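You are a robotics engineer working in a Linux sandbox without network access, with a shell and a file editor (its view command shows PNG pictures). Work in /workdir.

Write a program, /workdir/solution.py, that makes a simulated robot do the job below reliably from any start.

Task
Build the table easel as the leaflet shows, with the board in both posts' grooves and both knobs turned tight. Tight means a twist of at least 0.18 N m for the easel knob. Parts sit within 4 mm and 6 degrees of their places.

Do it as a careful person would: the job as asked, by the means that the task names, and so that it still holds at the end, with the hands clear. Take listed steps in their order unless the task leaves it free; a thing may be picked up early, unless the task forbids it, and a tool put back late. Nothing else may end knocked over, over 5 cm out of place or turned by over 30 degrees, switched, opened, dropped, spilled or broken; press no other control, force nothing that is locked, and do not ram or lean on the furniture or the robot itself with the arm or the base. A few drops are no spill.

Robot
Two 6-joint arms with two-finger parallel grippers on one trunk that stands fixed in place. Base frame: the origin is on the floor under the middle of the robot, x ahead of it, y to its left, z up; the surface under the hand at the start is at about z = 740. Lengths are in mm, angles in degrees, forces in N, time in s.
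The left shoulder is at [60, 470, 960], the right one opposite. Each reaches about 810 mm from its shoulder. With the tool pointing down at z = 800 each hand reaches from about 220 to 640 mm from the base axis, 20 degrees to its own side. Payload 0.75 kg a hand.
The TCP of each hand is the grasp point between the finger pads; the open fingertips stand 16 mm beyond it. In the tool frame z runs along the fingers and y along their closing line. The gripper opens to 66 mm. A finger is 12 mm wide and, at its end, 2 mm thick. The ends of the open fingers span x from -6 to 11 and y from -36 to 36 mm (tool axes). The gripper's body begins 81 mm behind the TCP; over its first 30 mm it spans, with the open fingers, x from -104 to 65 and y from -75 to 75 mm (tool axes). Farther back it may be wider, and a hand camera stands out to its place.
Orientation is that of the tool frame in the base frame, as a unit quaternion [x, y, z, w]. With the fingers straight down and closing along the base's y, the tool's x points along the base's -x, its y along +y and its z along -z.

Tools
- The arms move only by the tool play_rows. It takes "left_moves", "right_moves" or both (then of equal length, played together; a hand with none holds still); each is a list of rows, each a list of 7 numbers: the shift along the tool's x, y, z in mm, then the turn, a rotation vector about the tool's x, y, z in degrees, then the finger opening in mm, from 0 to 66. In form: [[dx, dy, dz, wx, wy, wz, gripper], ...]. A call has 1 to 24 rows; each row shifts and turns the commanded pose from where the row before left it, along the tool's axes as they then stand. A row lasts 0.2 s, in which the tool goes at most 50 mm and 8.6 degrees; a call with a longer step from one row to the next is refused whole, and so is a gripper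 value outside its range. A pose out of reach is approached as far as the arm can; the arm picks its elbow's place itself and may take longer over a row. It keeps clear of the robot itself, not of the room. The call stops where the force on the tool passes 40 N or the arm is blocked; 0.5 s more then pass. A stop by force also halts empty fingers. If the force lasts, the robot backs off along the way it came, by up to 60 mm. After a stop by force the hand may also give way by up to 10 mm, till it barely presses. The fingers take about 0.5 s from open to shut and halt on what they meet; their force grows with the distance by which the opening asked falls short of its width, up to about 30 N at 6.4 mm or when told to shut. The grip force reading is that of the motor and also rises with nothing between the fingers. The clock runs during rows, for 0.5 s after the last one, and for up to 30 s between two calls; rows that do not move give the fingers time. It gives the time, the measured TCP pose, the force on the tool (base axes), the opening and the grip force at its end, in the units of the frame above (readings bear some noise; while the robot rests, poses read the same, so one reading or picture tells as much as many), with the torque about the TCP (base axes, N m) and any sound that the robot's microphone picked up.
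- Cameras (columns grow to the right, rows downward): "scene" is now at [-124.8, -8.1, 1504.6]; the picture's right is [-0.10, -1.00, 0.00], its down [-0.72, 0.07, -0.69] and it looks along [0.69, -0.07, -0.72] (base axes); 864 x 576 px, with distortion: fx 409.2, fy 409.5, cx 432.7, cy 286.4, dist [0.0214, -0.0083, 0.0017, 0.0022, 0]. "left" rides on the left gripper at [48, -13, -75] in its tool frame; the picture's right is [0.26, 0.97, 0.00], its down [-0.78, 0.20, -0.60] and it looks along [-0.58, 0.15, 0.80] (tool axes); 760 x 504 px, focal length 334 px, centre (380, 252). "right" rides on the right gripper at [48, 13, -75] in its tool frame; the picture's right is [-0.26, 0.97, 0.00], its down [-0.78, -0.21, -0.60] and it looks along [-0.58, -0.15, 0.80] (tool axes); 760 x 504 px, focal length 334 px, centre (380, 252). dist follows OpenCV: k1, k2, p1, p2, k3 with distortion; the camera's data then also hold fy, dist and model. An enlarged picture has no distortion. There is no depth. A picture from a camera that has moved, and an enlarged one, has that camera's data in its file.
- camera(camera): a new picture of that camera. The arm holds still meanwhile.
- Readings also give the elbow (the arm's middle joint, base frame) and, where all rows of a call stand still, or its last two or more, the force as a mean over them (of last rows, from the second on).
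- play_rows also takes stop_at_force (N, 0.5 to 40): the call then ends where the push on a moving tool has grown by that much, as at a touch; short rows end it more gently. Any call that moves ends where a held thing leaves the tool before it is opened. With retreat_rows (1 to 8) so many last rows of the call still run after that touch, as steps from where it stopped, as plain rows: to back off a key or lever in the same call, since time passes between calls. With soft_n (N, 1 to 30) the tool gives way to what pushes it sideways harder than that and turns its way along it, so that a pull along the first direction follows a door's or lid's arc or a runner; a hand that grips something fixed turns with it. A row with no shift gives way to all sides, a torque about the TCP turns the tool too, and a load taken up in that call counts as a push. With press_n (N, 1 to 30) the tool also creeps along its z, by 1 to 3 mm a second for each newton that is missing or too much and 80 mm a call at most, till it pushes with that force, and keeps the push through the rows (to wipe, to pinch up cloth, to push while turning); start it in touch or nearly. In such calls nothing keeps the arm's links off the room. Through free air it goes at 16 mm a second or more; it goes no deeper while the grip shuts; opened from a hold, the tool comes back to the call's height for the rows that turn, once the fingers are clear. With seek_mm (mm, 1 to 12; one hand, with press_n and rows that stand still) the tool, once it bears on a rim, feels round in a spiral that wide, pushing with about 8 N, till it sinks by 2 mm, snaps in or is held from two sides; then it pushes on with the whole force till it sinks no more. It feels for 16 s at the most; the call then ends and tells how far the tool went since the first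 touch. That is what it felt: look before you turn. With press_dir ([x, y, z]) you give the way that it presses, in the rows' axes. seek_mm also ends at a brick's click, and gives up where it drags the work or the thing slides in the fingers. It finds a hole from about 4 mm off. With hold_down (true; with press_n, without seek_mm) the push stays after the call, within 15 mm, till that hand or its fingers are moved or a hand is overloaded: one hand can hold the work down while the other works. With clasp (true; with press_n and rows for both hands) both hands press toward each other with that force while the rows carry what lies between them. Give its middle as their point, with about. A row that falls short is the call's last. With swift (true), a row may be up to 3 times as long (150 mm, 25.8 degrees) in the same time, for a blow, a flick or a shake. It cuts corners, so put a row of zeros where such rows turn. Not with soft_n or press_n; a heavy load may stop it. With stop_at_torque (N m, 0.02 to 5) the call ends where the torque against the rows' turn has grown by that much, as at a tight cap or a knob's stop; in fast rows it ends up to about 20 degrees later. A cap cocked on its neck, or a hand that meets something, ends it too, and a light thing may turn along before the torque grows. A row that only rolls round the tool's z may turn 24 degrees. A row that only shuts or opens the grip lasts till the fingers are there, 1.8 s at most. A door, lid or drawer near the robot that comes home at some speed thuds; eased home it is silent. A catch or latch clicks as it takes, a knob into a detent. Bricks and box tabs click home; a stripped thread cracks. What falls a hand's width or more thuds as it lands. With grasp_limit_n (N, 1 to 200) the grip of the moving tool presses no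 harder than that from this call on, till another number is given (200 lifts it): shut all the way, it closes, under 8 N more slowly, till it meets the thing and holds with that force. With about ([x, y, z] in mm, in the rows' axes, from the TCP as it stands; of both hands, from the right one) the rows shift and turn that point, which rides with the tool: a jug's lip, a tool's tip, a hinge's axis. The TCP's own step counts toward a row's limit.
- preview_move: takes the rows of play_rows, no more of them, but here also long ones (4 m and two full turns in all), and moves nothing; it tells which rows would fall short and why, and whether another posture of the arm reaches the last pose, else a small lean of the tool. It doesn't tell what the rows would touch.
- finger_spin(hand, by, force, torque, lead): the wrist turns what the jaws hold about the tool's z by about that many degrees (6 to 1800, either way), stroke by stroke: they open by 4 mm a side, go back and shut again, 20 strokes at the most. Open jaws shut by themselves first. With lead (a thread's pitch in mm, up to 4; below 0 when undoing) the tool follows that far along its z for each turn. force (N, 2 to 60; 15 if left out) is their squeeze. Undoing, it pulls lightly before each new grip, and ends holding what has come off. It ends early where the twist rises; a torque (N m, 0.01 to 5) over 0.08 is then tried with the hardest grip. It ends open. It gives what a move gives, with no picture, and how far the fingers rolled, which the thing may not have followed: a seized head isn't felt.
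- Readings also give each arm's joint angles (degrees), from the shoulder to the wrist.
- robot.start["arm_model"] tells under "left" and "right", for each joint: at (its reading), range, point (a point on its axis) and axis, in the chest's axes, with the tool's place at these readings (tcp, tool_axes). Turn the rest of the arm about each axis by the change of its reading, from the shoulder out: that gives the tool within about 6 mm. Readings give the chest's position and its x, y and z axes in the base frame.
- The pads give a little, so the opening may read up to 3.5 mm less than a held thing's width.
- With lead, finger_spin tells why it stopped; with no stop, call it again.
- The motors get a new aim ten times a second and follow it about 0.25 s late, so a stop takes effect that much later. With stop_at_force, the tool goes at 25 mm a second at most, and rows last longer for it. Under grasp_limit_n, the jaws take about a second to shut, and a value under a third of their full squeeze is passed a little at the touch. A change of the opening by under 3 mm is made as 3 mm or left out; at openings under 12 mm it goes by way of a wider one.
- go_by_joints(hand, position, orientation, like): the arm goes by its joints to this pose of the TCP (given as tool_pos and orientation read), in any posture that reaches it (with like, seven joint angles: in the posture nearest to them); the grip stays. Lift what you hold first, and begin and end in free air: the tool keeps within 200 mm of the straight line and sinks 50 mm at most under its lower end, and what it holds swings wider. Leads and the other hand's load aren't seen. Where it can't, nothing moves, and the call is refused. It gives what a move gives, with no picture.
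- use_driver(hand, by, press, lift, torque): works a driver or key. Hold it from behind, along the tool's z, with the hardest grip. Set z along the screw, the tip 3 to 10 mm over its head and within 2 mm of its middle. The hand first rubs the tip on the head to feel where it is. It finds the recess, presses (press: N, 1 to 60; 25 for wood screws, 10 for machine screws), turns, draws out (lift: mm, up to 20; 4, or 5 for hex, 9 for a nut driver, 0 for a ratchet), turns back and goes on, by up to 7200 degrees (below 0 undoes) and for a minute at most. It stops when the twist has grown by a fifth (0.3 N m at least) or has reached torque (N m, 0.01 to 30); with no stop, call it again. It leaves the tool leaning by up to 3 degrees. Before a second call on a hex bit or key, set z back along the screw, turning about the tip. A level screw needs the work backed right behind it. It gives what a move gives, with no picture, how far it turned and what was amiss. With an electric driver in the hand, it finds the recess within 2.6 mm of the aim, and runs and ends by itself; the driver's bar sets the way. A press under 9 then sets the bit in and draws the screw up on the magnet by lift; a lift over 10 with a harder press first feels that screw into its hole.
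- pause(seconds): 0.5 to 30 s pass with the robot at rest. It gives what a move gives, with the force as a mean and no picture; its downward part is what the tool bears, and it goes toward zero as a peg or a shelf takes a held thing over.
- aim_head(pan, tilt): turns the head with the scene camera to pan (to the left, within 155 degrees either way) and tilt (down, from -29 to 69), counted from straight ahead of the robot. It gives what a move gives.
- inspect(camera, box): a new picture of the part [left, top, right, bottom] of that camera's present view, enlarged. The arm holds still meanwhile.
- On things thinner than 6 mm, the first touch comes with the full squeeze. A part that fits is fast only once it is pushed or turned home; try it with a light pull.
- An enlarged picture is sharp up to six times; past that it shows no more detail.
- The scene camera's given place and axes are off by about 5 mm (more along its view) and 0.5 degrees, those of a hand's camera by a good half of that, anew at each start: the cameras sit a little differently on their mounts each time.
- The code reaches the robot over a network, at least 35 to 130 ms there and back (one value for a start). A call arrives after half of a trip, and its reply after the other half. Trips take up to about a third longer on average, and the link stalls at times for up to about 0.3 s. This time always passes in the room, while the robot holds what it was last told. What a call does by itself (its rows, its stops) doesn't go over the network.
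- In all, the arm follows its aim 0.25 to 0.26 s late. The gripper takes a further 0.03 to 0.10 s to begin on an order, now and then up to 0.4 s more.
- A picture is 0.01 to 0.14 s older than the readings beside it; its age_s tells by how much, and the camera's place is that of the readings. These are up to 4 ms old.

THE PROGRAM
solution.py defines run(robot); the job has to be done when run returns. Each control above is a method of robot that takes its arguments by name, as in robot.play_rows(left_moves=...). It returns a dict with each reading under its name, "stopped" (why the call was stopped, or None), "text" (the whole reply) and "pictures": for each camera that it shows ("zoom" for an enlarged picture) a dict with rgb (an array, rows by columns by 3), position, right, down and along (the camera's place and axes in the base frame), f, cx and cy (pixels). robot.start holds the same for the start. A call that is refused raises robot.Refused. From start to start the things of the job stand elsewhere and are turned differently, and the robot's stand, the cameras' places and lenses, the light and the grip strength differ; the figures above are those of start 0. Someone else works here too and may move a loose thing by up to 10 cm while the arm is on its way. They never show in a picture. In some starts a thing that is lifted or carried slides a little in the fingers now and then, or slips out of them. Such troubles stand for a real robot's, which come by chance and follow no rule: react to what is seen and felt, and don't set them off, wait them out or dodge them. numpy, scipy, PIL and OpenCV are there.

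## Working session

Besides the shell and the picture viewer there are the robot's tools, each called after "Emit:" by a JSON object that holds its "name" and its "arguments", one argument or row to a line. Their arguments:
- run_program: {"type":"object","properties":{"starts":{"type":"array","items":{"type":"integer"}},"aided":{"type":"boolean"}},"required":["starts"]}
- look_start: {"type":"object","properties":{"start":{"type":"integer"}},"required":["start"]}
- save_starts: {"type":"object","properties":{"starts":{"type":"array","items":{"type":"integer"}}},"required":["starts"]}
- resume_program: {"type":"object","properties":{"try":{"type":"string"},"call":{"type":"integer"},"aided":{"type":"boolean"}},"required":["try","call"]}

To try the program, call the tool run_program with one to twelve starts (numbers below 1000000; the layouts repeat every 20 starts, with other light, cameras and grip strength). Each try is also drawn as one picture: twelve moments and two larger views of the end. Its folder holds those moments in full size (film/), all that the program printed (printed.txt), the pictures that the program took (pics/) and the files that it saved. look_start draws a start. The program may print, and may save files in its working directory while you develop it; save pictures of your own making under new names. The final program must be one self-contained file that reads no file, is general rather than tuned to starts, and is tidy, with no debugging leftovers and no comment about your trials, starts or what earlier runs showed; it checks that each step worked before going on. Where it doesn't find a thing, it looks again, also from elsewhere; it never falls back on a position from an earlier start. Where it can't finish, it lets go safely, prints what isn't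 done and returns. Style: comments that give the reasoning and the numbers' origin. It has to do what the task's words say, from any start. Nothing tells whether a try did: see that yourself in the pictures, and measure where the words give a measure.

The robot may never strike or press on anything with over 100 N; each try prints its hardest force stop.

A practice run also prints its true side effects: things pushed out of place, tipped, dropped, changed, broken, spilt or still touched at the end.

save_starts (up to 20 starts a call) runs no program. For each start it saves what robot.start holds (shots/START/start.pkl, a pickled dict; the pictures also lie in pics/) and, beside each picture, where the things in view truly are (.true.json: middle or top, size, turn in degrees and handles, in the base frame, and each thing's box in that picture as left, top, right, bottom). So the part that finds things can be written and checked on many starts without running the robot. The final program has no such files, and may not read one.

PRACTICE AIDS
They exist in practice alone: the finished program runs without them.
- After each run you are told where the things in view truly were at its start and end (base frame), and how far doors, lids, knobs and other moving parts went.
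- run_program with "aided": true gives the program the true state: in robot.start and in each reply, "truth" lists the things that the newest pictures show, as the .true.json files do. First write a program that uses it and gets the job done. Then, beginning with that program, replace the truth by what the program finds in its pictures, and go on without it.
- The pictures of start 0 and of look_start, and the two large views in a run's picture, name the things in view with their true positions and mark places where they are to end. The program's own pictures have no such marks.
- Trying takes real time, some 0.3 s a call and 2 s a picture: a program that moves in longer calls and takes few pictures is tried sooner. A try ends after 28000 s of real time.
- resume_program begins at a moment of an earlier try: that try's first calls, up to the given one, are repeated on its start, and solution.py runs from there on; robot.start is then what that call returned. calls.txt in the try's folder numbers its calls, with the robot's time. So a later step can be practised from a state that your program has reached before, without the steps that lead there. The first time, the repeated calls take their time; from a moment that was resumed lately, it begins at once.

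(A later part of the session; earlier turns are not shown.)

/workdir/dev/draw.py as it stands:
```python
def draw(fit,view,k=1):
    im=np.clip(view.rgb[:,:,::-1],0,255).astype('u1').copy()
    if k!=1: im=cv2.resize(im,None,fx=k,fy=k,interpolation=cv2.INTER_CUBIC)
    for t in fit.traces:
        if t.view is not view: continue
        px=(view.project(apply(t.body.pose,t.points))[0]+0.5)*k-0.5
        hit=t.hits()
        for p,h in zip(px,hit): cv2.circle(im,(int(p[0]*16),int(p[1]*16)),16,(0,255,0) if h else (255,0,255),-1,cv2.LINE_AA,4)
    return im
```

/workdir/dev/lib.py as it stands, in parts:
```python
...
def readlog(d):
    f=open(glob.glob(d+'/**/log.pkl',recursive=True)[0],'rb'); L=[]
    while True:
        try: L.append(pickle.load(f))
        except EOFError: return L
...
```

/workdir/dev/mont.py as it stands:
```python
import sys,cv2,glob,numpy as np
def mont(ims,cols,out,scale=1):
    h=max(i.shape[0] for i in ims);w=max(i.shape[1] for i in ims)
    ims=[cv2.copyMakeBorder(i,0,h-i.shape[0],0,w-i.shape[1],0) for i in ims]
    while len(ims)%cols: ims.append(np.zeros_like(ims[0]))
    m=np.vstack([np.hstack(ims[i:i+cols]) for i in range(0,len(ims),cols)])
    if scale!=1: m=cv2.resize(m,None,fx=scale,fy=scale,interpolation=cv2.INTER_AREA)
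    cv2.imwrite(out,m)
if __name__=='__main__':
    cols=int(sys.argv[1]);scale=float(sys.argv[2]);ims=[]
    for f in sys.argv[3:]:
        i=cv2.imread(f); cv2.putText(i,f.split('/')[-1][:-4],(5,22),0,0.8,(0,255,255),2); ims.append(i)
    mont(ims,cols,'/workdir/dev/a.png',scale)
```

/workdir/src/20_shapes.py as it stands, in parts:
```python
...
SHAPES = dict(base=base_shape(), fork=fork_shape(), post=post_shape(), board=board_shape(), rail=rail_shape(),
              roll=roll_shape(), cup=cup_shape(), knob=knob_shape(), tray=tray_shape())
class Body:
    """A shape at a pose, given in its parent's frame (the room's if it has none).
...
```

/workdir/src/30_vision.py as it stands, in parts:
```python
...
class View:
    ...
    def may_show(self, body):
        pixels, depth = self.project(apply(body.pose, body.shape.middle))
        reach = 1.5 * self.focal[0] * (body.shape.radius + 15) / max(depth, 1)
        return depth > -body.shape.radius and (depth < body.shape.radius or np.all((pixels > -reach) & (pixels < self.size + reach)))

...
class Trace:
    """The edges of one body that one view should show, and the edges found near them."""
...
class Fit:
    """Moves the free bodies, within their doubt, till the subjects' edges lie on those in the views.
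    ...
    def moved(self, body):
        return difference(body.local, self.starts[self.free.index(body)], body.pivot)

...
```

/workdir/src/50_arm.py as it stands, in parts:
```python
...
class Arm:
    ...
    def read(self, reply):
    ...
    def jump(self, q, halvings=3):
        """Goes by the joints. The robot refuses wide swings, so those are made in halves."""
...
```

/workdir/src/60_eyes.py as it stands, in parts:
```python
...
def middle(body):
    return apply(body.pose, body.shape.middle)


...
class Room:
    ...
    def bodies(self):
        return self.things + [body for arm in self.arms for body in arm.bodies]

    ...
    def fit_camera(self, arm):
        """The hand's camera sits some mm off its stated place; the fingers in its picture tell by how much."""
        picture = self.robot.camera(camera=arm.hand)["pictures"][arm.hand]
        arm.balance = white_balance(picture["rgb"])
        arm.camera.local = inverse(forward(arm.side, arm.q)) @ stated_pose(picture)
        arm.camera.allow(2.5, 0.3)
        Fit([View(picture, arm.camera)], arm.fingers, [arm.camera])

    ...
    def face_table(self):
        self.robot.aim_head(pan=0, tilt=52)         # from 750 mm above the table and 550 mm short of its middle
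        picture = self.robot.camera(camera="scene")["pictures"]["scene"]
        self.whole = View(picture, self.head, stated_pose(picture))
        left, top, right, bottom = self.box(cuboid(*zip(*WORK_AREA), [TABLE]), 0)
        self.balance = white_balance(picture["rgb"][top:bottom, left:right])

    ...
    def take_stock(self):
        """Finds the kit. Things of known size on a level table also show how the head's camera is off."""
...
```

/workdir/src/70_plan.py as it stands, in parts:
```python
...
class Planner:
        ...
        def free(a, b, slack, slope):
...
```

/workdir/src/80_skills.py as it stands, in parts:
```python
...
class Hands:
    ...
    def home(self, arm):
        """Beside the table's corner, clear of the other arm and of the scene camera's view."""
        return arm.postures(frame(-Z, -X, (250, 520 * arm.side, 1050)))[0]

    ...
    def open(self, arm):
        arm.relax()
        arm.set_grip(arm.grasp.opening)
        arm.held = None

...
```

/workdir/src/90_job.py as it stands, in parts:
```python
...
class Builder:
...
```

View /workdir/dev/a.png

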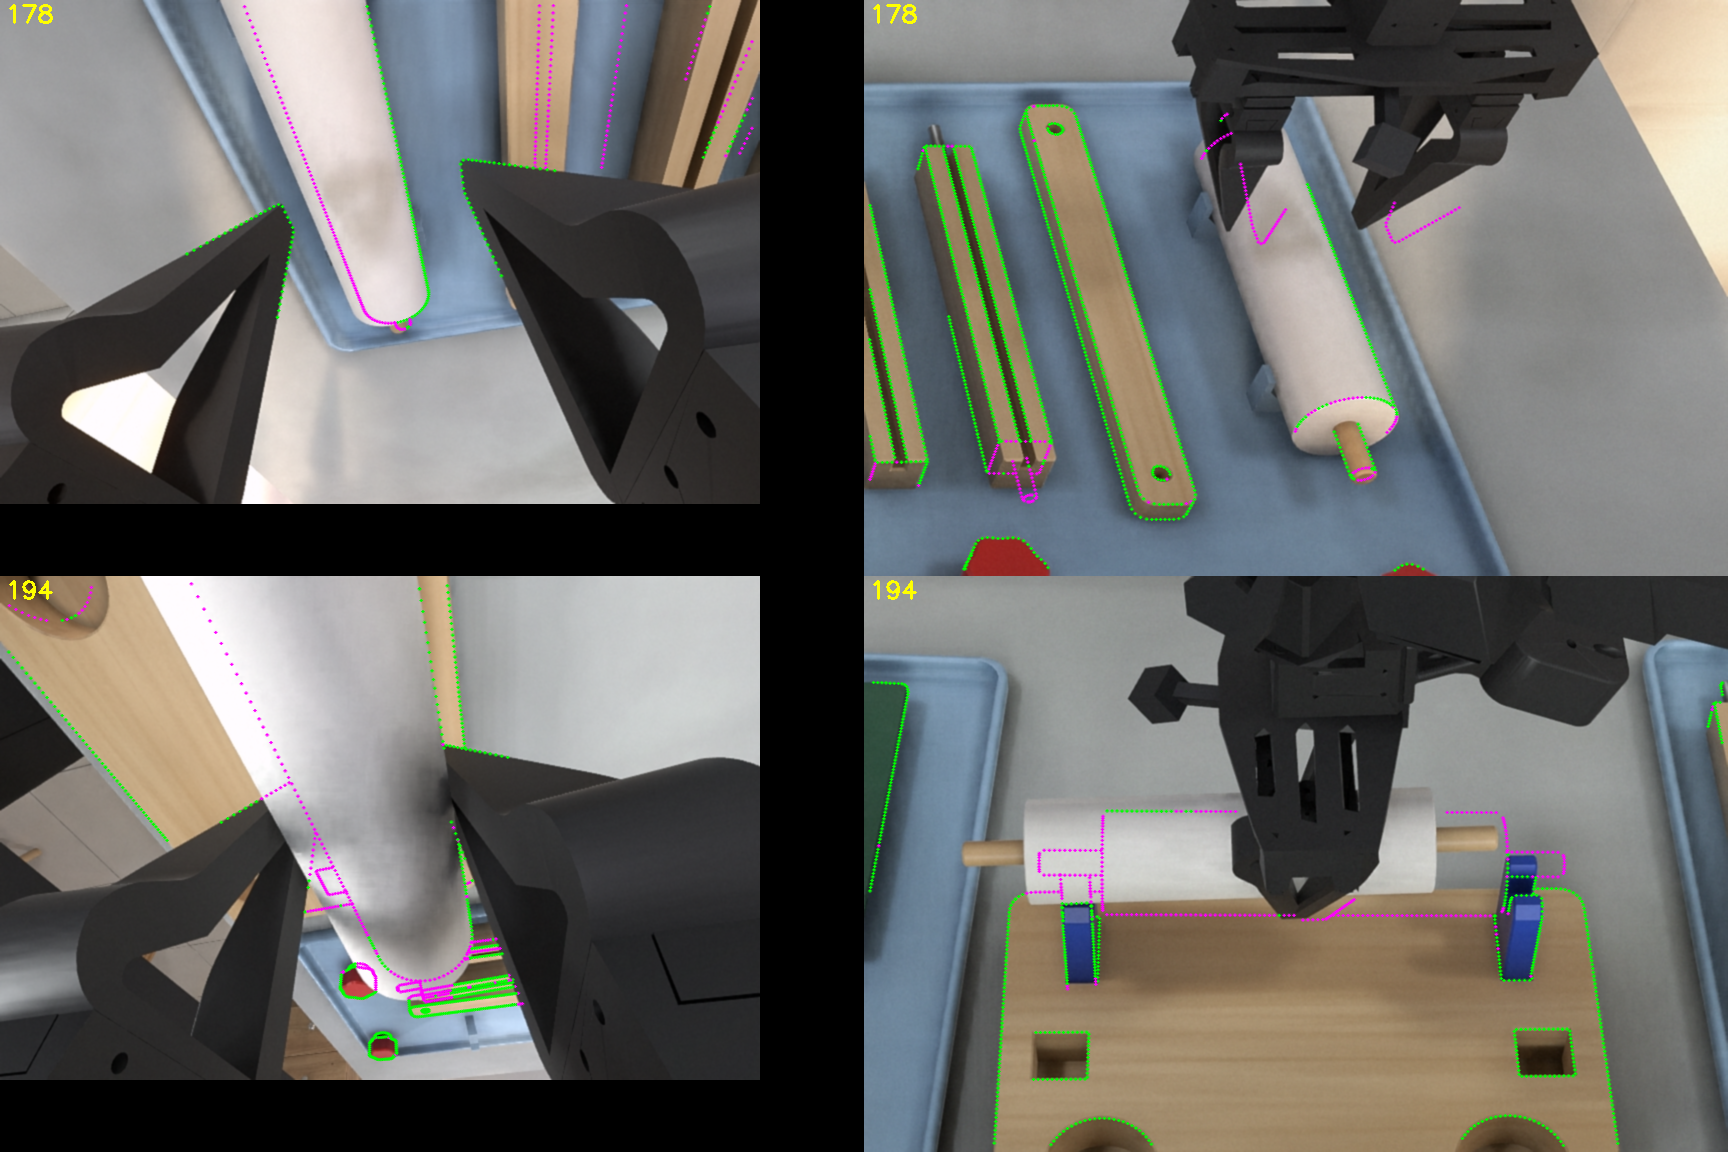

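```bash
cd /workdir; awk -F'[][]' '$2<=95' runs/020_start51/notes.txt | grep -v 'cand\|dragged' | cut -c1-220
```

```text
[31]       fit   | [-6.84 -5.64  8.06  0.52 -0.15 -0.04]
[31]       fit  tray 0.61 |
[36]       fit  post 0.42 | [ 4.49  8.8   1.91  0.56  2.08 -3.03]
[38]       fit  post 0.08 post 0.31 | [-0.53 -0.82  0.15 -0.09  0.32 -0.06]
[40]       fit  post 0.37 post 0.18 | [-0.36 -0.37  1.63 -0.28 -0.01 -0.03]
[43]       fit  post 0.28 | [ 4.79 -8.5  -1.7  -0.98 -1.53  2.12]
[45]       fit  board 0.52 post 0.13 post 0.21 | [ 0.61  1.18  0.76 -0.33  0.71  0.08]
[47]       fit  roll 0.58 knob 0.31 post 0.43 post 0.16 | [ 0.83  2.18  0.51 -0.04  0.18  0.02]
[49]       fit  post 0.40 post 0.30 | [ 1.12  0.45  0.67 -0.16  0.24  0.01]
[50] drag 0.1 [(array([-114.5,  -53. ,   -8. ]), array([-54.,  46.,  67.,   2.,  66., -58.]), array([-60.,  34.,  90.,   1.,  54., -63.]), 1), (array([ 82. , -80.5,  -8. ]), array([ 47.,  29.,  98.,   2.,  52., 138.]), a
[57]       fit astray base 0.25 roll 0.59 finger 0.64 | [-0.32 -2.15  0.2  -0.19 -0.23 -0.15] [-0.31  3.32 -0.63 -0.01 -0.54 -0.22]
[57]    refind base 0.42 [-1.74  9.47  0.07 -0.55 -0.08 -0.1 ]
[57]       fit  base 0.54 roll 0.56 knob 0.31 finger 0.59 | [ 0.13 -2.02 -0.53 -0.07 -0.29 -0.  ] [-0.03 -1.76 -0.66  0.27 -0.58 -0.44]
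[57] TROUBLE advance the base has moved
[62]       fit  rail 0.47 post 0.26 post 0.33 |
[63]    refind rail 0.99 [ 1.43  6.45 -1.15 -1.57 -0.21  0.27]
[64]    refind post 0.92 [-20.47   7.47  -1.49  -1.09  -0.47  -0.07]
[65]    refind post 0.56 [-20.7    8.28  -0.35  -0.46   4.43  -2.4 ]
[65] CHECKPOINT
[65] drag 0.1 [(array([-114.5,  -53. ,   -8. ]), array([-53.,  44.,  71.,   2.,  63., -57.]), array([-60.,  34.,  90.,   1.,  55., -63.]), 1), (array([ 82. , -80.5,  -8. ]), array([ 48.,  30.,  96.,   1.,  54., 139.]), a
[72]       fit  base 0.55 knob 0.36 post 0.22 finger 0.50 | [ 0.41 -0.82  0.06 -0.01 -0.14  0.08] [ 0.09 -0.34 -0.11  0.14 -0.24 -0.13]
[75] closed 21.2 21
[76] closed 13.8 11
[92]       fit   | [-0.32  0.96 -0.3   0.09  0.2   0.11] [ 0.19  7.82  0.35 -0.18  0.11  0.19]
[92] base [353.7  -42.16] -89.86312614812574 wanted [353.58 -43.58] -89.99999999990914
[95]       fit   |
[95] CHECKPOINT
[95] PLAN right fork -> right fork 10.4 left [ 0.   -3.17 46.  ] [-32.  43.  82. -14.  79. -29.] [-52.  55.  64. -78.  31.  95.]
```

```bash
cd /workdir; for s in 41 42 43 44 46 48 57; do echo == $s; awk -F'[][]' '$2>=15 && $2<=45' runs/020_start$s/notes.txt | grep 'fit' | cut -c1-200; done
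```

```text
== 41
[21]       fit   | [ 1.12 -1.67 -6.25  0.13 -0.16 -0.  ]
[21]       fit  tray 0.56 |
[23]       fit   | [ 0.78  2.53  1.75  0.05 -1.07  3.66]
[25]       fit  roll 0.63 post 0.45 | [-0.86  1.29 -0.69  0.26  0.52 -0.07]
[27]       fit   | [-0.16 -0.23  1.43 -0.42 -0.1   0.19]
[30]       fit   | [-0.57  3.3   1.14  0.43  1.6   4.19]
[32]       fit   | [-1.51  0.25  1.07 -0.14 -0.08 -0.07]
[34]       fit   | [ 1.44  0.56 -0.72 -0.45  0.14 -0.37]
[36]       fit   | [ 0.79 -0.71  0.39  0.02 -0.05 -0.03]
[45]       fit astray base 0.03 | [-1.6  -2.33  0.17 -0.09 -0.04 -0.01] [ 0.37  0.19 -1.11  0.03 -0.02  0.13]
[45]       fit  base 0.03 | [-1.83 -2.27  0.56 -0.06 -0.03  0.03] [ 0.42  0.15 -1.12  0.04 -0.02  0.12]
== 42
[21]       fit   | [ 4.63  4.16  1.22 -0.37  0.36  0.05]
[21]       fit  tray 0.60 |
[23]       fit   | [ 3.05 -9.83  0.81 -1.37 -1.99  1.64]
[25]       fit  post 0.61 post 0.41 | [-0.4   2.1  -0.05  0.42  0.5  -0.27]
[27]       fit   | [ 0.67 -0.03  0.55  0.18  0.12  0.29]
[30]       fit   | [ 4.66  1.4   0.27 -0.08 -1.84  3.19]
[32]       fit   | [-0.68 -1.18  0.53 -0.79  0.26 -0.27]
[34]       fit   | [ 1.85  1.84 -0.47 -0.14 -0.24 -0.17]
[36]       fit   | [ 0.72  0.63  0.46 -0.03  0.23 -0.03]
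[44]       fit   | [ 1.34 -0.65 -1.43 -0.02 -0.2   0.11] [-0.53  0.14 -0.8   0.17 -0.32 -0.01]
== 43
[21]       fit   | [ 4.64 -1.61  0.73  0.13  0.31 -0.01]
[21]       fit  tray 0.59 |
[23]       fit   | [ 3.87  6.51  2.74 -2.44  3.4   4.27]
[25]       fit  roll 0.63 | [ 1.9   2.65  1.67 -0.23  0.13  0.26]
[27]       fit   | [-0.03  1.23 -0.32  0.03  0.09 -0.08]
[29]       fit   | [ 0.69 -1.38 -0.47  0.11  0.12 -0.09]
[32]       fit   | [ 4.21  6.33  3.59  2.39  2.15 -2.81]
[34]       fit   | [-2.22 -0.22 -1.38 -0.75  0.07 -0.18]
[36]       fit   | [ 1.31  1.74  0.69  0.53  0.19 -0.25]
[38]       fit   | [ 0.2   0.55  0.32 -0.04  0.08 -0.15]
== 44
[21]       fit   | [-2.64  2.32  2.36 -0.18 -0.06  0.02]
[21]       fit  tray 0.63 |
[23]       fit   | [ 0.25  6.93  3.31 -2.17  2.05 -0.13]
[25]       fit  post 0.43 | [-0.6   1.98 -0.11  0.16  0.19  0.13]
[27]       fit   | [-0.78 -0.44  2.57 -0.58  0.08 -0.03]
[30]       fit   | [-0.24  4.48  0.74  1.65  2.   -2.33]
[32]       fit   | [-2.55  1.44 -1.37 -0.57  0.06 -0.18]
[34]       fit   | [ 0.01  1.14  0.52  0.09 -0.16 -0.25]
[36]       fit   | [ 0.89  0.17  0.47  0.    0.35 -0.04]
[44]       fit  finger 0.32 | [-0.14 -2.04 -0.39 -0.24  0.11  0.19] [-0.17  0.32 -0.52  0.08 -0.15 -0.23]
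== 46
[21]       fit   | [-3.22 -0.59 -0.51  0.04 -0.2  -0.  ]
[21]       fit  tray 0.60 |
[23]       fit   | [-0.61  3.7   2.25 -1.54  2.54 -0.62]
[25]       fit  roll 0.58 post 0.36 knob 0.51 | [-0.32  3.1   0.44  0.06 -0.06  0.04]
[27]       fit  roll 0.65 | [-0.57  0.38  0.69 -0.04  0.07  0.08]
[29]       fit   | [-0.52 -2.34 -1.2   0.21 -0.01  0.13]
[32]       fit   | [ 0.6   1.96 -1.84 -2.49 -1.28  1.9 ]
[34]       fit   | [ 0.94  0.43  2.59  0.29  0.26 -0.11]
[36]       fit   | [-0.45  1.28 -1.24 -0.57 -0.13 -0.27]
[38]       fit   | [ 0.3  -0.12 -0.24  0.05 -0.17  0.07]
== 48
[21]       fit   | [ -2.8  -10.36   0.44   0.83  -0.13  -0.02]
[21]       fit  tray 0.62 |
[23]       fit   | [ 3.59 -7.43  4.25 -3.97  2.33  0.91]
[25]       fit  roll 0.46 post 0.52 post 0.54 knob 0.63 | [-2.75  1.78 -1.3   0.16 -0.25  0.27]
[27]       fit  roll 0.62 post 0.57 | [-0.11 -0.18  1.58 -0.26  0.01  0.17]
[29]       fit   | [-0.25 -3.24 -1.12  0.03 -0.13  0.13]
[32]       fit   | [ 5.39 -7.95 -1.08  0.01  1.13  1.61]
[34]       fit   | [-0.    0.13  1.97 -0.53  0.81  0.25]
[36]       fit   | [ 2.34  1.9  -0.49 -0.21 -0.34 -0.28]
[38]       fit   | [ 0.16 -0.37 -0.25 -0.05  0.16 -0.05]
== 57
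[21]       fit   | [-6.09  0.7   0.94 -0.11 -0.33  0.04]
[21]       fit  tray 0.63 |
[23]       fit  post 0.49 | [-0.55 -2.81  3.05  0.16  3.28 -4.91]
[25]       fit  roll 0.56 post 0.61 post 0.33 | [-2.22  1.3  -2.12  0.24  0.26  0.36]
[27]       fit  roll 0.62 | [-0.56  0.62  0.32 -0.19  0.01  0.01]
[29]       fit   | [-1.19 -3.09 -1.76  0.39 -0.09  0.18]
[32]       fit   | [ -6.85 -11.75   1.23   0.72   2.21  -3.94]
[34]       fit   | [-0.99 -0.09  0.43 -0.22  0.03 -0.07]
[36]       fit   | [ 1.14  0.79  0.76 -0.2   0.06 -0.23]
[38]       fit   | [0.91 0.02 0.55 0.03 0.22 0.04]
```

```bash
cd /workdir; awk -F'[][]' '$2<=31' runs/020_start51/notes.txt | grep 'cand' | cut -c1-120; sed -n 30,60p dev/fits.py; python3 dev/fits.py 020_start51 43 45 47 49
```

```text
[8]    cand tray [   0.6  440.  -356.     0. ] [637.68   0.84]
[9]    cand tray [  0.51 436.   240.   176.  ] [793.88   0.9 ]
[10]    cand base [  0.94 435.64 -58.    92.  ] [1450.63    0.97]
[11]    cand board [  0.9  495.64 234.    88.  ] [593.39   0.98]
[12]    cand roll [   0.79  467.64 -442.      0.  ] [336.34   0.87]
[13]    cand rail [   0.73  469.64 -366.      0.  ] [455.15   1.  ]
[14]    cand post [   0.76  461.64 -256.      0.  ] [0. 0.]
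[15]    cand post [   0.69  463.64 -308.    176.  ] [0. 0.]
[16]    cand post [   0.46  697.64 -124.     88.  ] [-423.32    0.34]
[17]    cand post [  0.46 697.64 -92.    92.  ] [-438.19    0.33]
[18]    cand post [  0.43 693.64 -42.    96.  ] [-437.26    0.33]
[19]    cand post [   0.41  641.64 -670.    168.  ] [-449.71    0.29]
[20]    cand post [   0.76  461.64 -256.      0.  ] [0. 0.]
[21]    cand post [   0.69  463.64 -308.    176.  ] [0. 0.]
[22]    cand post [   0.46  697.64 -124.     88.  ] [-413.27    0.34]
[23]    cand post [  0.46 697.64 -92.    92.  ] [-443.21    0.32]
[24]    cand post [  0.43 693.64 -42.    96.  ] [-442.26    0.33]
[25]    cand post [   0.41  641.64 -670.    168.  ] [-449.77    0.29]
[26]    cand fork [  0.86 341.64 146.    83.15] [215.25   1.  ]
[27]    cand fork [  0.85 345.64 214.    93.55] [205.04   0.98]
[28]    cand cup [  0.79 347.64 342.     0.  ] [177.76   1.  ]
[29]    cand cup [  0.78 343.64 274.     0.  ] [177.49   1.  ]
[30]    cand knob [   0.84  307.64 -448.      0.  ] [111.05   1.  ]
[31]    cand knob [   0.83  321.64 -286.      0.  ] [121.   1.]
                for p,h in zip(v.project(apply(t.body.pose,t.points))[0],t.hits()): cv2.circle(im,(int(p[0]*16),int(p[1]*16)),16,(0,255,0) if h else (255,0,255),-1,cv2.LINE_AA,4)
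        cv2.putText(im,label,(5,22),0,0.8,(0,255,255),2); ims.append(im)
    return ims
if __name__=='__main__':
    d=sys.argv[1]; R=records(d); ims=[]
    for n in sys.argv[2:]:
        r=[r for r in R if r['n']<=int(n.rstrip('as')) and (r['tag']!='')==('a' in n)][-1]; V,*rest=scene(d,r,'s' in n); fit=Fit(V,*rest); ims+=paint(fit,V,str(r['n']))
        print(r['n'],' '.join('%s %.2f'%(b.name,fit.firmness(b)) for b in dict.fromkeys(t.body for t in fit.traces)))
    mont(ims,2,'/workdir/dev/a.png',1 if len(ims)<5 else 0.8)
43 base 0.98 roll 0.91 rail 1.00 post 0.92 post 0.26 finger 1.00 finger 1.00
45 base 0.93 board 0.52 fork 0.86 fork 0.92 cup 0.87 cup 0.77 post 0.13 post 0.21 finger 0.96 finger 1.00
47 base 0.99 roll 0.58 rail 0.96 knob 0.31 post 0.41 post 0.16 finger 0.91 finger 0.95
49 base 0.99 roll 0.87 rail 0.98 post 0.40 post 0.29 finger 1.00 finger 1.00
```

```bash
cd /workdir; ls runs/020_start51/pics | head -40 | tr '\n' ' '; cat > dev/t24.py <<'E'
exec(open('/workdir/dev/lib.py').read())
note=print
trace_fit=lambda *a:None
d='/workdir/runs/'+sys.argv[1]
L=readlog(d)
class R:
    Refused=Exception
    def __init__(s): s.k=0; s.start=L[0][2]
    def __getattr__(s,n):
        def call(**kw):
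            s.k+=1
            name,k,r=L[s.k]; assert name==n,(name,n,s.k)
            if n=='inspect' and k!=kw: print('box differs',k,kw)
            r=dict(r); r['pictures']={c:{**p,'rgb':cv2.imread(glob.glob(d+'/pics/%03d_%s*.png'%(s.k,c))[0])[:,:,::-1]} for c,p in r['pictures'].items()} if n in('camera','inspect') else {}
            return r
        return call
B=Builder(R()); room=B.room
for arm in room.arms:
    room.fit_camera(arm); arm.jump(B.hands.home(arm))
room.face_table()
_t=room.test
def test(kind,where,view):
    if kind=='post':
        thing = Body(kind, SHAPES[kind], where)
        print('  traces',len(Trace(view,thing,room.bodies())),len(Trace(view,thing,[])),[(b.name,len(Trace(view,thing,[b]))) for b in room.bodies() if len(Trace(view,thing,[b]))<len(Trace(view,thing,[]))],middle(thing))
    r=_t(kind,where,view)
    if kind=='post': print('   ->',r[:2],middle(r[2])); 
    return r
room.test=test
room.take_stock()
E
timeout 300 python3 dev/t24.py 020_start51 2>&1 | head -40
```

```text
000_left.json 000_left.png 000_right.json 000_right.png 000_scene.json 000_scene.png 001_left.json 001_left.png 003_right.json 003_right.png 007_scene.json 007_scene.png 008_zoom.json 008_zoom.png 009_zoom.json 009_zoom.png 010_zoom.json 010_zoom.png 011_zoom.json 011_zoom.png 012_zoom.json 012_zoom.png 013_zoom.json 013_zoom.png 014_zoom.json 014_zoom.png 015_zoom.json 015_zoom.png 016_zoom.json 016_zoom.png 017_zoom.json 017_zoom.png 018_zoom.json 018_zoom.png 019_zoom.json 019_zoom.png 020_zoom.json 020_zoom.png 021_zoom.json 021_zoom.png Traceback (most recent call last):
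  File "/workdir/dev/t24.py", line 20, in <module>
    room.face_table()
    ~~~~~~~~~~~~~~~^^
  File "/workdir/src/60_eyes.py", line 85, in face_table
    picture = self.robot.camera(camera="scene")["pictures"]["scene"]
              ~~~~~~~~~~~~~~~~~^^^^^^^^^^^^^^^^
  File "/workdir/dev/t24.py", line 14, in call
    r=dict(r); r['pictures']={c:{**p,'rgb':cv2.imread(glob.glob(d+'/pics/%03d_%s*.png'%(s.k,c))[0])[:,:,::-1]} for c,p in r['pictures'].items()} if n in('camera','inspect') else {}
                                                      ~~~~~~~~~~~~~~~~~~~~~~~~~~~~~~~~~~~~~~~~~^^^
IndexError: list index out of range
```

```bash
cd /workdir; python3 - <<'E'
s=open('dev/t24.py').read()
s=s.replace("L=readlog(d)","L=readlog(d); PICS=iter(sorted((p for p in glob.glob(d+'/pics/*.png') if not os.path.basename(p).startswith('000')),key=lambda p:int(os.path.basename(p).split('_')[0])))")
s=s.replace("glob.glob(d+'/pics/%03d_%s*.png'%(s.k,c))[0]","next(PICS)")
open('dev/t24.py','w').write(s)
E
timeout 300 python3 dev/t24.py 020_start51 2>&1 | head -40 | cut -c1-200
```

```text
   cand tray [   0.6  440.  -356.     0. ] [637.68   0.84]
   cand tray [  0.51 436.   240.   176.  ] [793.88   0.9 ]
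   cand base [  0.94 435.64 -58.    92.  ] [1450.63    0.97]
   cand board [  0.9  495.64 234.    88.  ] [593.39   0.98]
   cand roll [   0.79  467.64 -442.      0.  ] [336.34   0.87]
   cand rail [   0.73  469.64 -366.      0.  ] [455.15   1.  ]
  traces 546 546 [] [ 461.64 -256.    755.  ]
   -> (0.0, np.float64(0.0)) [ 461.64 -256.    755.  ]
  traces 539 539 [] [ 461.64 -256.    755.  ]
   -> (0.0, np.float64(0.0)) [ 461.64 -256.    755.  ]
  traces 546 546 [] [ 461.64 -256.    755.  ]
   -> (0.0, np.float64(0.0)) [ 461.64 -256.    755.  ]
  traces 450 450 [] [ 461.64 -256.    755.  ]
   -> (0.0, np.float64(0.0)) [ 461.64 -256.    755.  ]
  traces 457 457 [] [ 461.64 -256.    755.  ]
   -> (0.0, np.float64(0.0)) [ 461.64 -256.    755.  ]
  traces 450 450 [] [ 461.64 -256.    755.  ]
   -> (0.0, np.float64(0.0)) [ 461.64 -256.    755.  ]
  traces 457 457 [] [ 461.64 -256.    755.  ]
   -> (0.0, np.float64(0.0)) [ 461.64 -256.    755.  ]
  traces 539 539 [] [ 461.64 -256.    755.  ]
   -> (0.0, np.float64(0.0)) [ 461.64 -256.    755.  ]
   cand post [   0.76  461.64 -256.      0.  ] [0. 0.]
  traces 539 539 [] [ 463.64 -308.    755.  ]
   -> (0.0, np.float64(0.0)) [ 463.64 -308.    755.  ]
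  traces 546 546 [] [ 463.64 -308.    755.  ]
   -> (0.0, np.float64(0.0)) [ 463.64 -308.    755.  ]
  traces 450 450 [] [ 463.64 -308.    755.  ]
   -> (0.0, np.float64(0.0)) [ 463.64 -308.    755.  ]
  traces 546 546 [] [ 463.64 -308.    755.  ]
   -> (0.0, np.float64(0.0)) [ 463.64 -308.    755.  ]
  traces 450 450 [] [ 463.64 -308.    755.  ]
   -> (0.0, np.float64(0.0)) [ 463.64 -308.    755.  ]
  traces 457 457 [] [ 463.64 -308.    755.  ]
   -> (0.0, np.float64(0.0)) [ 463.64 -308.    755.  ]
  traces 539 539 [] [ 463.64 -308.    755.  ]
   -> (0.0, np.float64(0.0)) [ 463.64 -308.    755.  ]
  traces 457 457 [] [ 463.64 -308.    755.  ]
   -> (0.0, np.float64(0.0)) [ 463.64 -308.    755.  ]
   cand post [   0.69  463.64 -308.    176.  ] [0. 0.]
```

```bash
cd /workdir; python3 - <<'E'
s=open('dev/t24.py').read()
s=s.replace("    r=_t(kind,where,view)","""        print(view.may_show(thing),len(Trace(view,thing,[thing])),len(Trace(view,thing,[thing]+room.bodies())))
        _s=Fit.step
        def step(f,j,w): _s(f,j,w); print('     ',f.moved(f.free[0]),[len(t) for t in f.traces])
        Fit.step=step; _t(kind,where,view); sys.exit()
    r=_t(kind,where,view)""")
open('dev/t25.py','w').write(s)
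E
timeout 300 python3 dev/t25.py 020_start51 2>&1 | tail -22 | cut -c1-200
```

```text
   cand tray [   0.6  440.  -356.     0. ] [637.68   0.84]
   cand tray [  0.51 436.   240.   176.  ] [793.88   0.9 ]
   cand base [  0.94 435.64 -58.    92.  ] [1450.63    0.97]
   cand board [  0.9  495.64 234.    88.  ] [593.39   0.98]
   cand roll [   0.79  467.64 -442.      0.  ] [336.34   0.87]
   cand rail [   0.73  469.64 -366.      0.  ] [455.15   1.  ]
  traces 546 546 [] [ 461.64 -256.    755.  ]
True 543 543
      [ 19.77  -8.06 -25.12  -0.    -0.    -0.17] [543]
      [ 24.14  -9.67 -30.38  -0.    -0.    -0.17] [543]
      [ 25.36 -10.12 -32.06  -0.    -0.    -0.12] [543]
      [ 24.92  -9.89 -31.95  -0.    -0.    -0.06] [543]
      [ 0.  0.  0. -0. -0. -0.] []
      [ 0.  0.  0. -0. -0. -0.] []
      [ 0. -0.  0. -0. -0. -0.] []
      [-0.  0.  0. -0. -0. -0.] []
```

```bash
cd /workdir; grep -h closed runs/02*/notes.txt runs/01[789]*/notes.txt | awk '{k=$4; n[k]++; if(!(k in lo)||$3<lo[k])lo[k]=$3; if($3>hi[k])hi[k]=$3; v[k]=v[k]" "$3} END{for(k in n) print k,n[k],lo[k],hi[k], (k==42||k==11||k==21||k==4||k==44? substr(v[k],1,260):"")}'; awk -F'[][]' '$2>=440 && $2<=500' runs/020_start42/notes.txt | grep -v nudge | cut -c1-200; awk -F'[][]' '$2>=620' runs/020_start42/notes.txt | grep 'TROUBLE\|STOPPED\|PLAN\|lost\|found\|closed\|SOUND' | cut -c1-260; python3 dev/fits.py 020_start42 469a 463
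```

```text
4 10 7.0 8.9  8.1 7.0 7.0 8.7 8.9 8.2 8.7 7.8 8.3 8.0
11 18 11.3 14.3  11.8 11.7 13.5 14.3 13.7 12.6 11.3 13.8 13.4 13.4 11.3 11.3 11.8 11.8 11.5 12.7 11.5 12.9
21 30 21.1 26.6  21.6 21.6 21.6 21.3 21.9 23.2 22.4 23.8 22.7 22.1 21.7 26.6 22.6 21.2 21.3 21.6 22.7 23.6 21.5 21.5 21.5 21.8 21.3 21.9 21.8 21.1 21.5 21.3 21.4 21.5
22 60 0.0 21.3 
24 20 22.6 23.2 
30 18 31.8 34.0 
33 102 31.1 32.2 
34 22 32.7 33.1 
42 15 37.6 46.6  41.2 41.3 41.3 41.3 41.4 41.4 41.3 37.6 38.0 38.0 46.6 41.2 41.4 41.3 41.2
44 9 42.8 43.3  42.8 43.1 43.3 42.9 43.1 43.3 43.3 43.1 43.3
[444]    settled [ -0.21  -1.14 161.44   0.43  -1.15 160.32]
[445]    pushed 7 [ -1.52  -1.96 155.47  -1.24  -1.95 153.42]
[446]    pressed [ -1.08  -1.43 151.17  -1.25  -1.4  147.88]
[448]       fit   | [-0.13  0.01 -0.13 -0.01  0.05 -0.04]
[448]    seen [ -2.11  -1.1  151.16  -1.14  -1.09 147.81] [1.05 1.26 0.3 ]
[449]    slid [  0.06   0.12 126.45  -0.04   0.12 126.12]
[451]       fit   | [ 0.38 -0.01  0.32 -0.01 -0.02 -0.  ]
[451]    seen [ -2.89   0.31 126.87  -0.55   0.24 126.36] [0.16 0.32 0.71]
[452]    slid [ -1.9   -0.02 101.2   -2.27  -0.   101.13]
[454]       fit   | [-0.06 -0.04 -0.39 -0.03  0.    0.04]
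[454]    seen [ -3.41   0.19 100.8   -0.47   0.07 100.54] [0.1  0.53 0.89]
[455]    slid [-2.22 -1.71 76.79 -1.8  -1.73 77.13]
[457]       fit   | [-0.17  0.    0.1   0.06  0.09  0.01]
[457]    seen [-4.71 -0.7  77.63 -1.1  -0.83 77.3 ] [0.13 0.75 1.1 ]
[458]    slid [-3.6  -2.53 55.26 -2.5  -2.57 56.94]
[460]       fit   | [-0.14 -0.2   0.08  0.08  0.02  0.  ]
[460]    seen [-4.33 -2.56 54.49 -3.13 -2.58 57.75] [-0.95  0.95  0.36]
[461]    slid [-4.12 -1.83 35.01 -3.51 -1.85 36.19]
[463]       fit  board 0.47 finger 0.62 | [ 0.03 -0.18  0.15  0.04  0.05  0.06]
[463]    seen [-3.01 -5.56 33.15 -5.86 -5.32 39.37] [-1.85  0.76 -0.88]
[464]    slid [-3.21 -2.94 15.05 -2.42 -2.96 16.32]
[466]       fit  board 0.62 finger 0.56 | [-0.08 -0.06  0.17 -0.01  0.08  0.05]
[466]    seen [-3.28 -3.91 14.56 -7.08 -3.72 17.72] [-0.91  1.13 -1.16]
[467]    slid [-3.52 -5.65  2.43 -3.26 -5.63  5.87]
[469]       fit astray post 0.37 post 0.26 knob 0.40 knob 0.33 | [-0.08  0.02  0.08  0.03  0.08 -0.01]
[469]    refind post 0.85 [-2.24  9.29  2.6   1.96  0.72  3.84]
[469]    refind post 0.26 [ 0.36  1.69 -0.47  0.61  0.4  -0.74]
[469]       fit  post 0.22 knob 0.40 knob 0.36 | [-0.06 -0.04  0.06  0.04  0.09  0.  ]
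[469] TROUBLE advance the post isn't where it was expected
[477]       fit  post 0.53 fork 0.60 |
[477] CHECKPOINT
[482]       fit  post 0.41 | [ 0.28 -0.01 -0.69 -0.05  0.04 -0.04]
[482]    seen [  1.04   3.58 190.14   3.59   3.67 181.79] [ 2.52 -0.29  0.77]
[489]       fit  post 0.48 | [-0.23  0.42  0.11 -0.01 -0.02 -0.06]
[489]    seen [ -1.28   0.56 163.77  -1.91   0.59 163.39] [ 0.12  0.08 -0.19]
[495]    settled [  1.52  -1.09 160.81   1.3   -1.08 160.59]
[496]    pushed 0 [ -0.82   0.84 156.94  -1.52   0.88 155.06]
[497]    pressed [  0.37   1.37 156.78   0.04   1.4  154.33]
[500]       fit  post 0.50 | [ 0.06  0.1  -0.13 -0.03 -0.01 -0.  ]
[500]    seen [  0.56   3.19 169.83  -0.75   3.31 165.16] [ 1.42  0.05 -0.4 ]
[622] TROUBLE advance the board doesn't go in
[630] REFUSED go_by_joints it found no way there; nothing moved
[635] STOPPED play_rows stopped in row 17 (left hand): the force on the tool passed its limit at 40 N (the readings are from after the stop); the commanded pose is now the measured one
[635] TROUBLE advance the left arm was stopped: stopped in row 17 (left hand): the force on the tool passed its limit at 40 N (the readings are from after the stop); the commanded pose is now the measured one
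[640] REFUSED go_by_joints it found no way there; nothing moved
[791] TROUBLE advance the board doesn't go in
[799] REFUSED go_by_joints it found no way there; nothing moved
[804] STOPPED play_rows stopped in row 20 (left hand): the force on the tool passed its limit at 40 N (the readings are from after the stop); the commanded pose is now the measured one
[804] TROUBLE advance the left arm was stopped: stopped in row 20 (left hand): the force on the tool passed its limit at 40 N (the readings are from after the stop); the commanded pose is now the measured one
[809] REFUSED go_by_joints it found no way there; nothing moved
[960] TROUBLE advance the board doesn't go in
[968] REFUSED go_by_joints it found no way there; nothing moved
[972] STOPPED go_by_joints stopped (left hand): the arm was blocked (forearm on something outside); the commanded pose is now the measured one
[972] TROUBLE advance the left arm was stopped: stopped (left hand): the arm was blocked (forearm on something outside); the commanded pose is now the measured one
[977] REFUSED go_by_joints it found no way there; nothing moved
469 board 0.76 post 0.37 post 0.24 knob 0.40 knob 0.33 finger 0.78 finger 0.71 base 0.97
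463 board 0.47 post 0.78 knob 0.84 knob 1.00 finger 1.00 finger 0.62 base 0.96 post 0.78
```

View /workdir/dev/a.png

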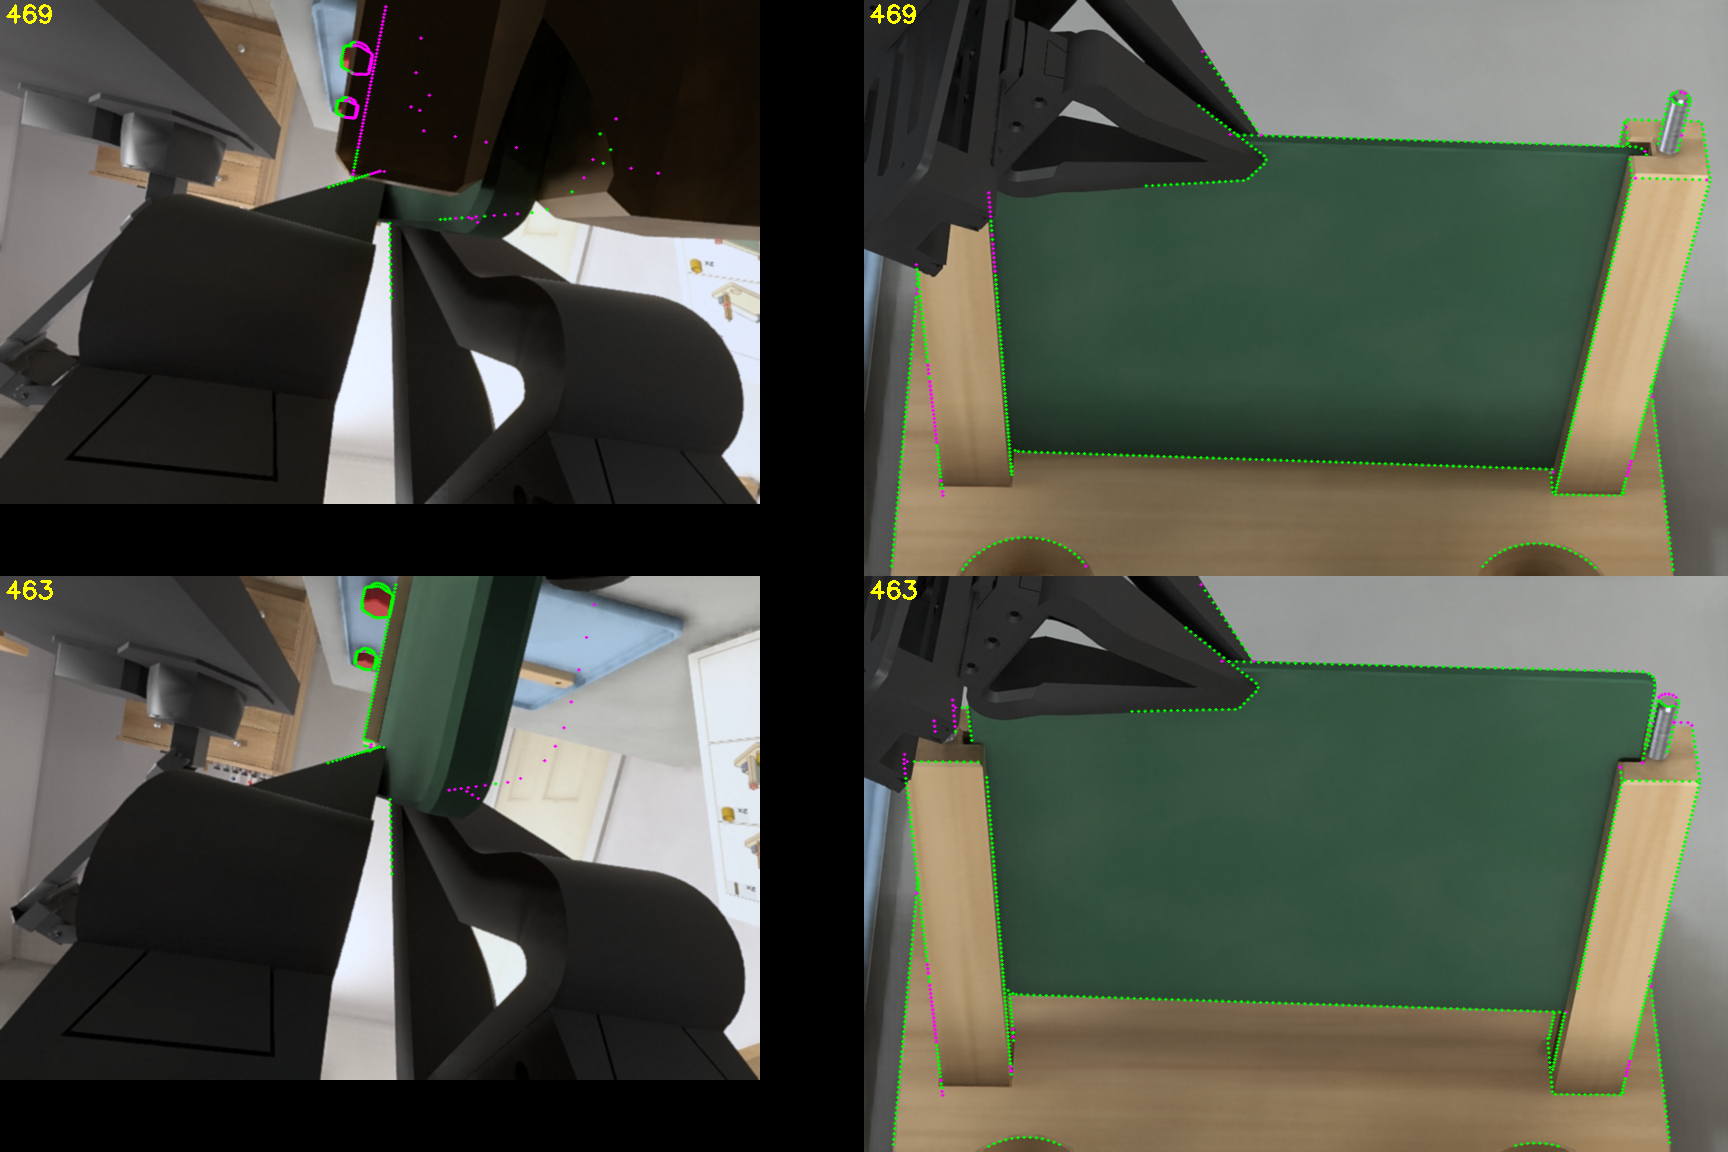

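```bash
cd /workdir; cat dev/tr.py; python3 dev/tr.py 020_start42 base,post,board 520 | tail -40 | cut -c1-200
```

```text
"""tr.py RUN [kinds]: changes of truth in an aided run"""
exec(open('/workdir/dev/lib.py').read())
L=readlog('runs/'+sys.argv[1]); kinds=sys.argv[2].split(','); hi=int(sys.argv[3]) if len(sys.argv)>3 else 9999; seen=[]
for i,(n,k,r) in enumerate(L[:hi]):
    if 'truth' in r and r.get('pictures'):
        T=r['truth']; T=T['things'] if isinstance(T,dict) else T
        for t in T:
            k=t['name'].split()[-1]; v=np.r_[t['centre'],t['yaw'],t.get('tilt',0)]
            if k in kinds and not any(a==k and np.abs(b-v).max()<3 for a,b in seen): seen.append((k,v)); print(i,round(r.get('time_s',0)),k,v.astype(int))
216 0 post [352  70 849 -90   0]
232 0 post [ 470 -310  785   23   90]
238 0 post [ 322 -157  939  -95    8]
240 0 post [ 350 -129  880  -91    1]
243 0 post [ 372 -151  874  -92   20]
248 0 post [ 352 -130  858  -90    0]
252 0 post [ 352 -128  849  -90    1]
286 0 post [ 350 -130  885  -90    0]
289 0 post [ 337 -148  937   90    0]
291 0 post [ 351 -131  882   90    0]
294 0 post [ 373 -153  874   88   20]
299 0 post [ 351 -131  857   90    1]
306 0 post [ 352 -130  849   90    0]
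323 0 board [530 253 821 -90  30]
328 0 board [ 245  119 1208   84   94]
330 0 board [ 351  -27 1034   90   89]
337 0 post [352  73 849 -90   2]
337 0 board [ 349  -23 1017   90   91]
348 0 board [ 351   -7 1002   91   90]
351 0 board [ 355  -22 1004   91   89]
361 0 post [355  71 849 -90   2]
361 0 board [354 -25 999  89  88]
364 0 board [ 357  -23 1020   88   89]
367 0 board [ 361  -25 1011   89   90]
378 0 board [ 359  -30 1015   88   90]
381 0 board [ 355  -26 1011   88   90]
395 0 board [ 356  -29 1013   88   90]
406 0 board [ 355  -29 1016   87   90]
423 0 board [ 351  -28 1012   89   90]
447 0 board [354 -32 997  89  89]
450 0 board [354 -29 974  89  90]
453 0 board [353 -29 948  88  89]
456 0 board [353 -30 924  89  89]
459 0 board [354 -30 903  89  89]
462 0 board [353 -30 882  89  89]
465 0 board [354 -30 862  89  89]
468 0 board [354 -32 850  89  89]
477 0 board [ 188  520  985 -177   91]
479 0 board [ 280   19 1139   78   95]
481 0 board [ 358  -28 1034   89   90]
```

```bash
cd /workdir; awk -F'[][]' '$2>=310 && $2<=622' runs/020_start42/notes.txt | grep 'PLAN\|settled\|pushed\|pressed\|lifted' | cut -c1-150 | head -64; for s in 41 46 48 44; do grep -A22 'PLAN board' runs/020_start$s/notes.txt | grep 'PLAN\|lifted'|cut -c1-170; done;  python3 dev/fits.py 020_start42 489 514
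```

```text
[310] PLAN board -> board 21.1 left [-22.55   0.    67.31] [-55.  37. 109.  76.  68. 145.] [-52.  31.  39. -17.  91.  37.]
[324] lifted 3.0 [ 0.67 -0.03  0.99 -0.64 -0.27 -0.3 ]
[344]    settled [ -2.62   0.16 159.9   -3.71   0.17 161.47]
[345]    pushed 0 [ -1.16  -1.96 156.73  -2.05  -1.95 158.18]
[346]    pressed [ -1.91  -8.43 156.38  -2.78  -8.37 161.02]
[358]    settled [ -0.51   0.64 156.58  -0.21   0.68 152.21]
[359]    pushed 1 [ -1.24  -0.15 153.34   0.58  -0.2  152.59]
[360]    pressed [ -3.6   -0.69 152.48  -1.85  -0.74 151.82]
[374]    settled [ -0.34   1.06 159.07  -1.02   1.1  157.47]
[375]    pushed 2 [  1.41  -0.72 156.94   1.96  -0.74 155.71]
[376]    pressed [  2.76  -1.68 156.53   2.88  -1.68 155.82]
[388]    settled [ -0.57   2.12 159.3   -0.61   2.13 157.54]
[389]    pushed 3 [ -0.34  -0.05 157.04  -1.08  -0.01 155.  ]
[390]    pressed [  1.9    0.12 156.76   1.07   0.17 154.46]
[402]    settled [  0.82  -0.06 159.33   0.3   -0.03 158.13]
[403]    pushed 4 [ -0.82  -0.13 158.34  -2.33  -0.05 156.49]
[404]    pressed [  0.11   0.3  156.78  -2.12   0.42 154.46]
[416]    settled [  0.65  -1.09 160.85   0.46  -1.08 160.39]
[417]    pushed 5 [  1.92  -1.47 157.7    1.62  -1.45 156.72]
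[418]    pressed [  2.24  -0.8  156.28   0.88  -0.73 154.69]
[430]    settled [  0.43   1.37 161.06   0.23   1.38 159.8 ]
[431]    pushed 6 [ -0.02   0.48 158.34  -0.11   0.49 156.48]
[432]    pressed [  0.38   1.09 158.17  -0.62   1.13 155.65]
[444]    settled [ -0.21  -1.14 161.44   0.43  -1.15 160.32]
[445]    pushed 7 [ -1.52  -1.96 155.47  -1.24  -1.95 153.42]
[446]    pressed [ -1.08  -1.43 151.17  -1.25  -1.4  147.88]
[495]    settled [  1.52  -1.09 160.81   1.3   -1.08 160.59]
[496]    pushed 0 [ -0.82   0.84 156.94  -1.52   0.88 155.06]
[497]    pressed [  0.37   1.37 156.78   0.04   1.4  154.33]
[504]    settled [  0.12   0.22 160.55  -0.1    0.23 159.46]
[505]    pushed 1 [ -0.36  -0.53 157.12  -0.4   -0.52 155.16]
[506]    pressed [  0.28  -1.14 156.93  -0.75  -1.08 154.91]
[517]    settled [ -0.01  -0.24 160.8    0.03  -0.24 159.96]
[518]    pushed 2 [ -0.03   0.07 157.2    0.66   0.05 155.44]
[519]    pressed [  1.15   0.83 157.     1.3    0.84 154.49]
[531]    settled [ -1.76  -2.33 160.97  -3.03  -2.27 160.44]
[532]    pushed 3 [ -0.11   0.23 158.19   0.31   0.22 156.71]
[533]    pressed [  0.55   0.83 157.44   1.65   0.8  155.12]
[545]    settled [  0.24   0.6  161.16   1.78   0.54 160.08]
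[546]    pushed 4 [ -2.25  -0.73 156.84  -1.82  -0.74 154.83]
[547]    pressed [ -1.59  -0.68 156.92  -0.76  -0.7  154.49]
[559]    settled [  0.29  -0.32 160.95   0.3   -0.31 159.46]
[560]    pushed 5 [  0.63  -1.56 157.04   1.1   -1.57 155.41]
[561]    pressed [  1.09  -1.36 156.32   1.29  -1.35 154.2 ]
[573]    settled [ -0.19  -0.31 160.69   0.29  -0.33 159.92]
[574]    pushed 6 [ -1.96   1.44 156.24  -2.66   1.48 154.23]
[575]    pressed [ -1.17   1.68 155.88  -1.32   1.7  153.57]
[589]    settled [ -0.87  -1.53 160.88  -1.39  -1.51 160.33]
[590]    pushed 7 [ -1.74  -0.92 157.17  -1.41  -0.92 155.47]
[591]    pressed [ -0.85  -1.01 156.82   0.21  -1.04 155.02]
[603]    settled [  1.27   1.66 159.49   1.47   1.66 157.96]
[604]    pushed 8 [  0.8    0.22 158.24   1.1    0.21 157.03]
[605]    pressed [  1.24   0.56 158.02   1.85   0.54 156.39]
[617]    settled [ -0.91  -0.53 161.2   -1.21  -0.51 160.46]
[618]    pushed 9 [ -0.41   0.48 156.84   0.29   0.47 154.82]
[619]    pressed [  0.35   1.16 156.85   2.29   1.11 154.15]
[449] PLAN board -> board 15.0 left [ 5.45  0.   67.31] [-49.  32. 119.  74.  65. -36.] [ -53.   28.   45.  -17.   86. -141.]
[462] lifted 3.4 [-1.6  -0.2   1.93  0.03 -0.28 -0.14]
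[337] PLAN board -> board 15.7 left [ 5.45  0.   67.31] [-41.  27. 129. -84. -54. 136.] [ -52.   19.   59.  -14.   80. -143.]
[350] lifted 3.0 [-2.52 -0.57  0.78 -0.32 -1.31  0.09]
[353] PLAN board -> board 15.1 left [ 5.45  0.   67.31] [-43.  27. 133. -87. -58. 129.] [ -53.   22.   54.  -12.   83. -143.]
[366] lifted 3.1 [-2.43 -0.11 -0.68 -0.1  -1.24 -0.05]
[395] PLAN board -> board 18.1 left [ 5.45  0.   67.31] [-56.  32. 119.  80.  65. -42.] [ -55.   33.   36.  -13.   89. -147.]
[408] lifted 3.4 [-0.31 -0.27  1.09  0.17 -0.23 -0.02]
489 board 0.99 knob 1.00 finger 1.00 finger 1.00 base 0.89 roll 0.97 post 0.48 post 0.73 fork 0.97 fork 0.92
512 board 1.00 finger 1.00 finger 1.00 base 0.89 roll 0.95 post 0.50 post 0.69 fork 0.97 fork 0.92
```

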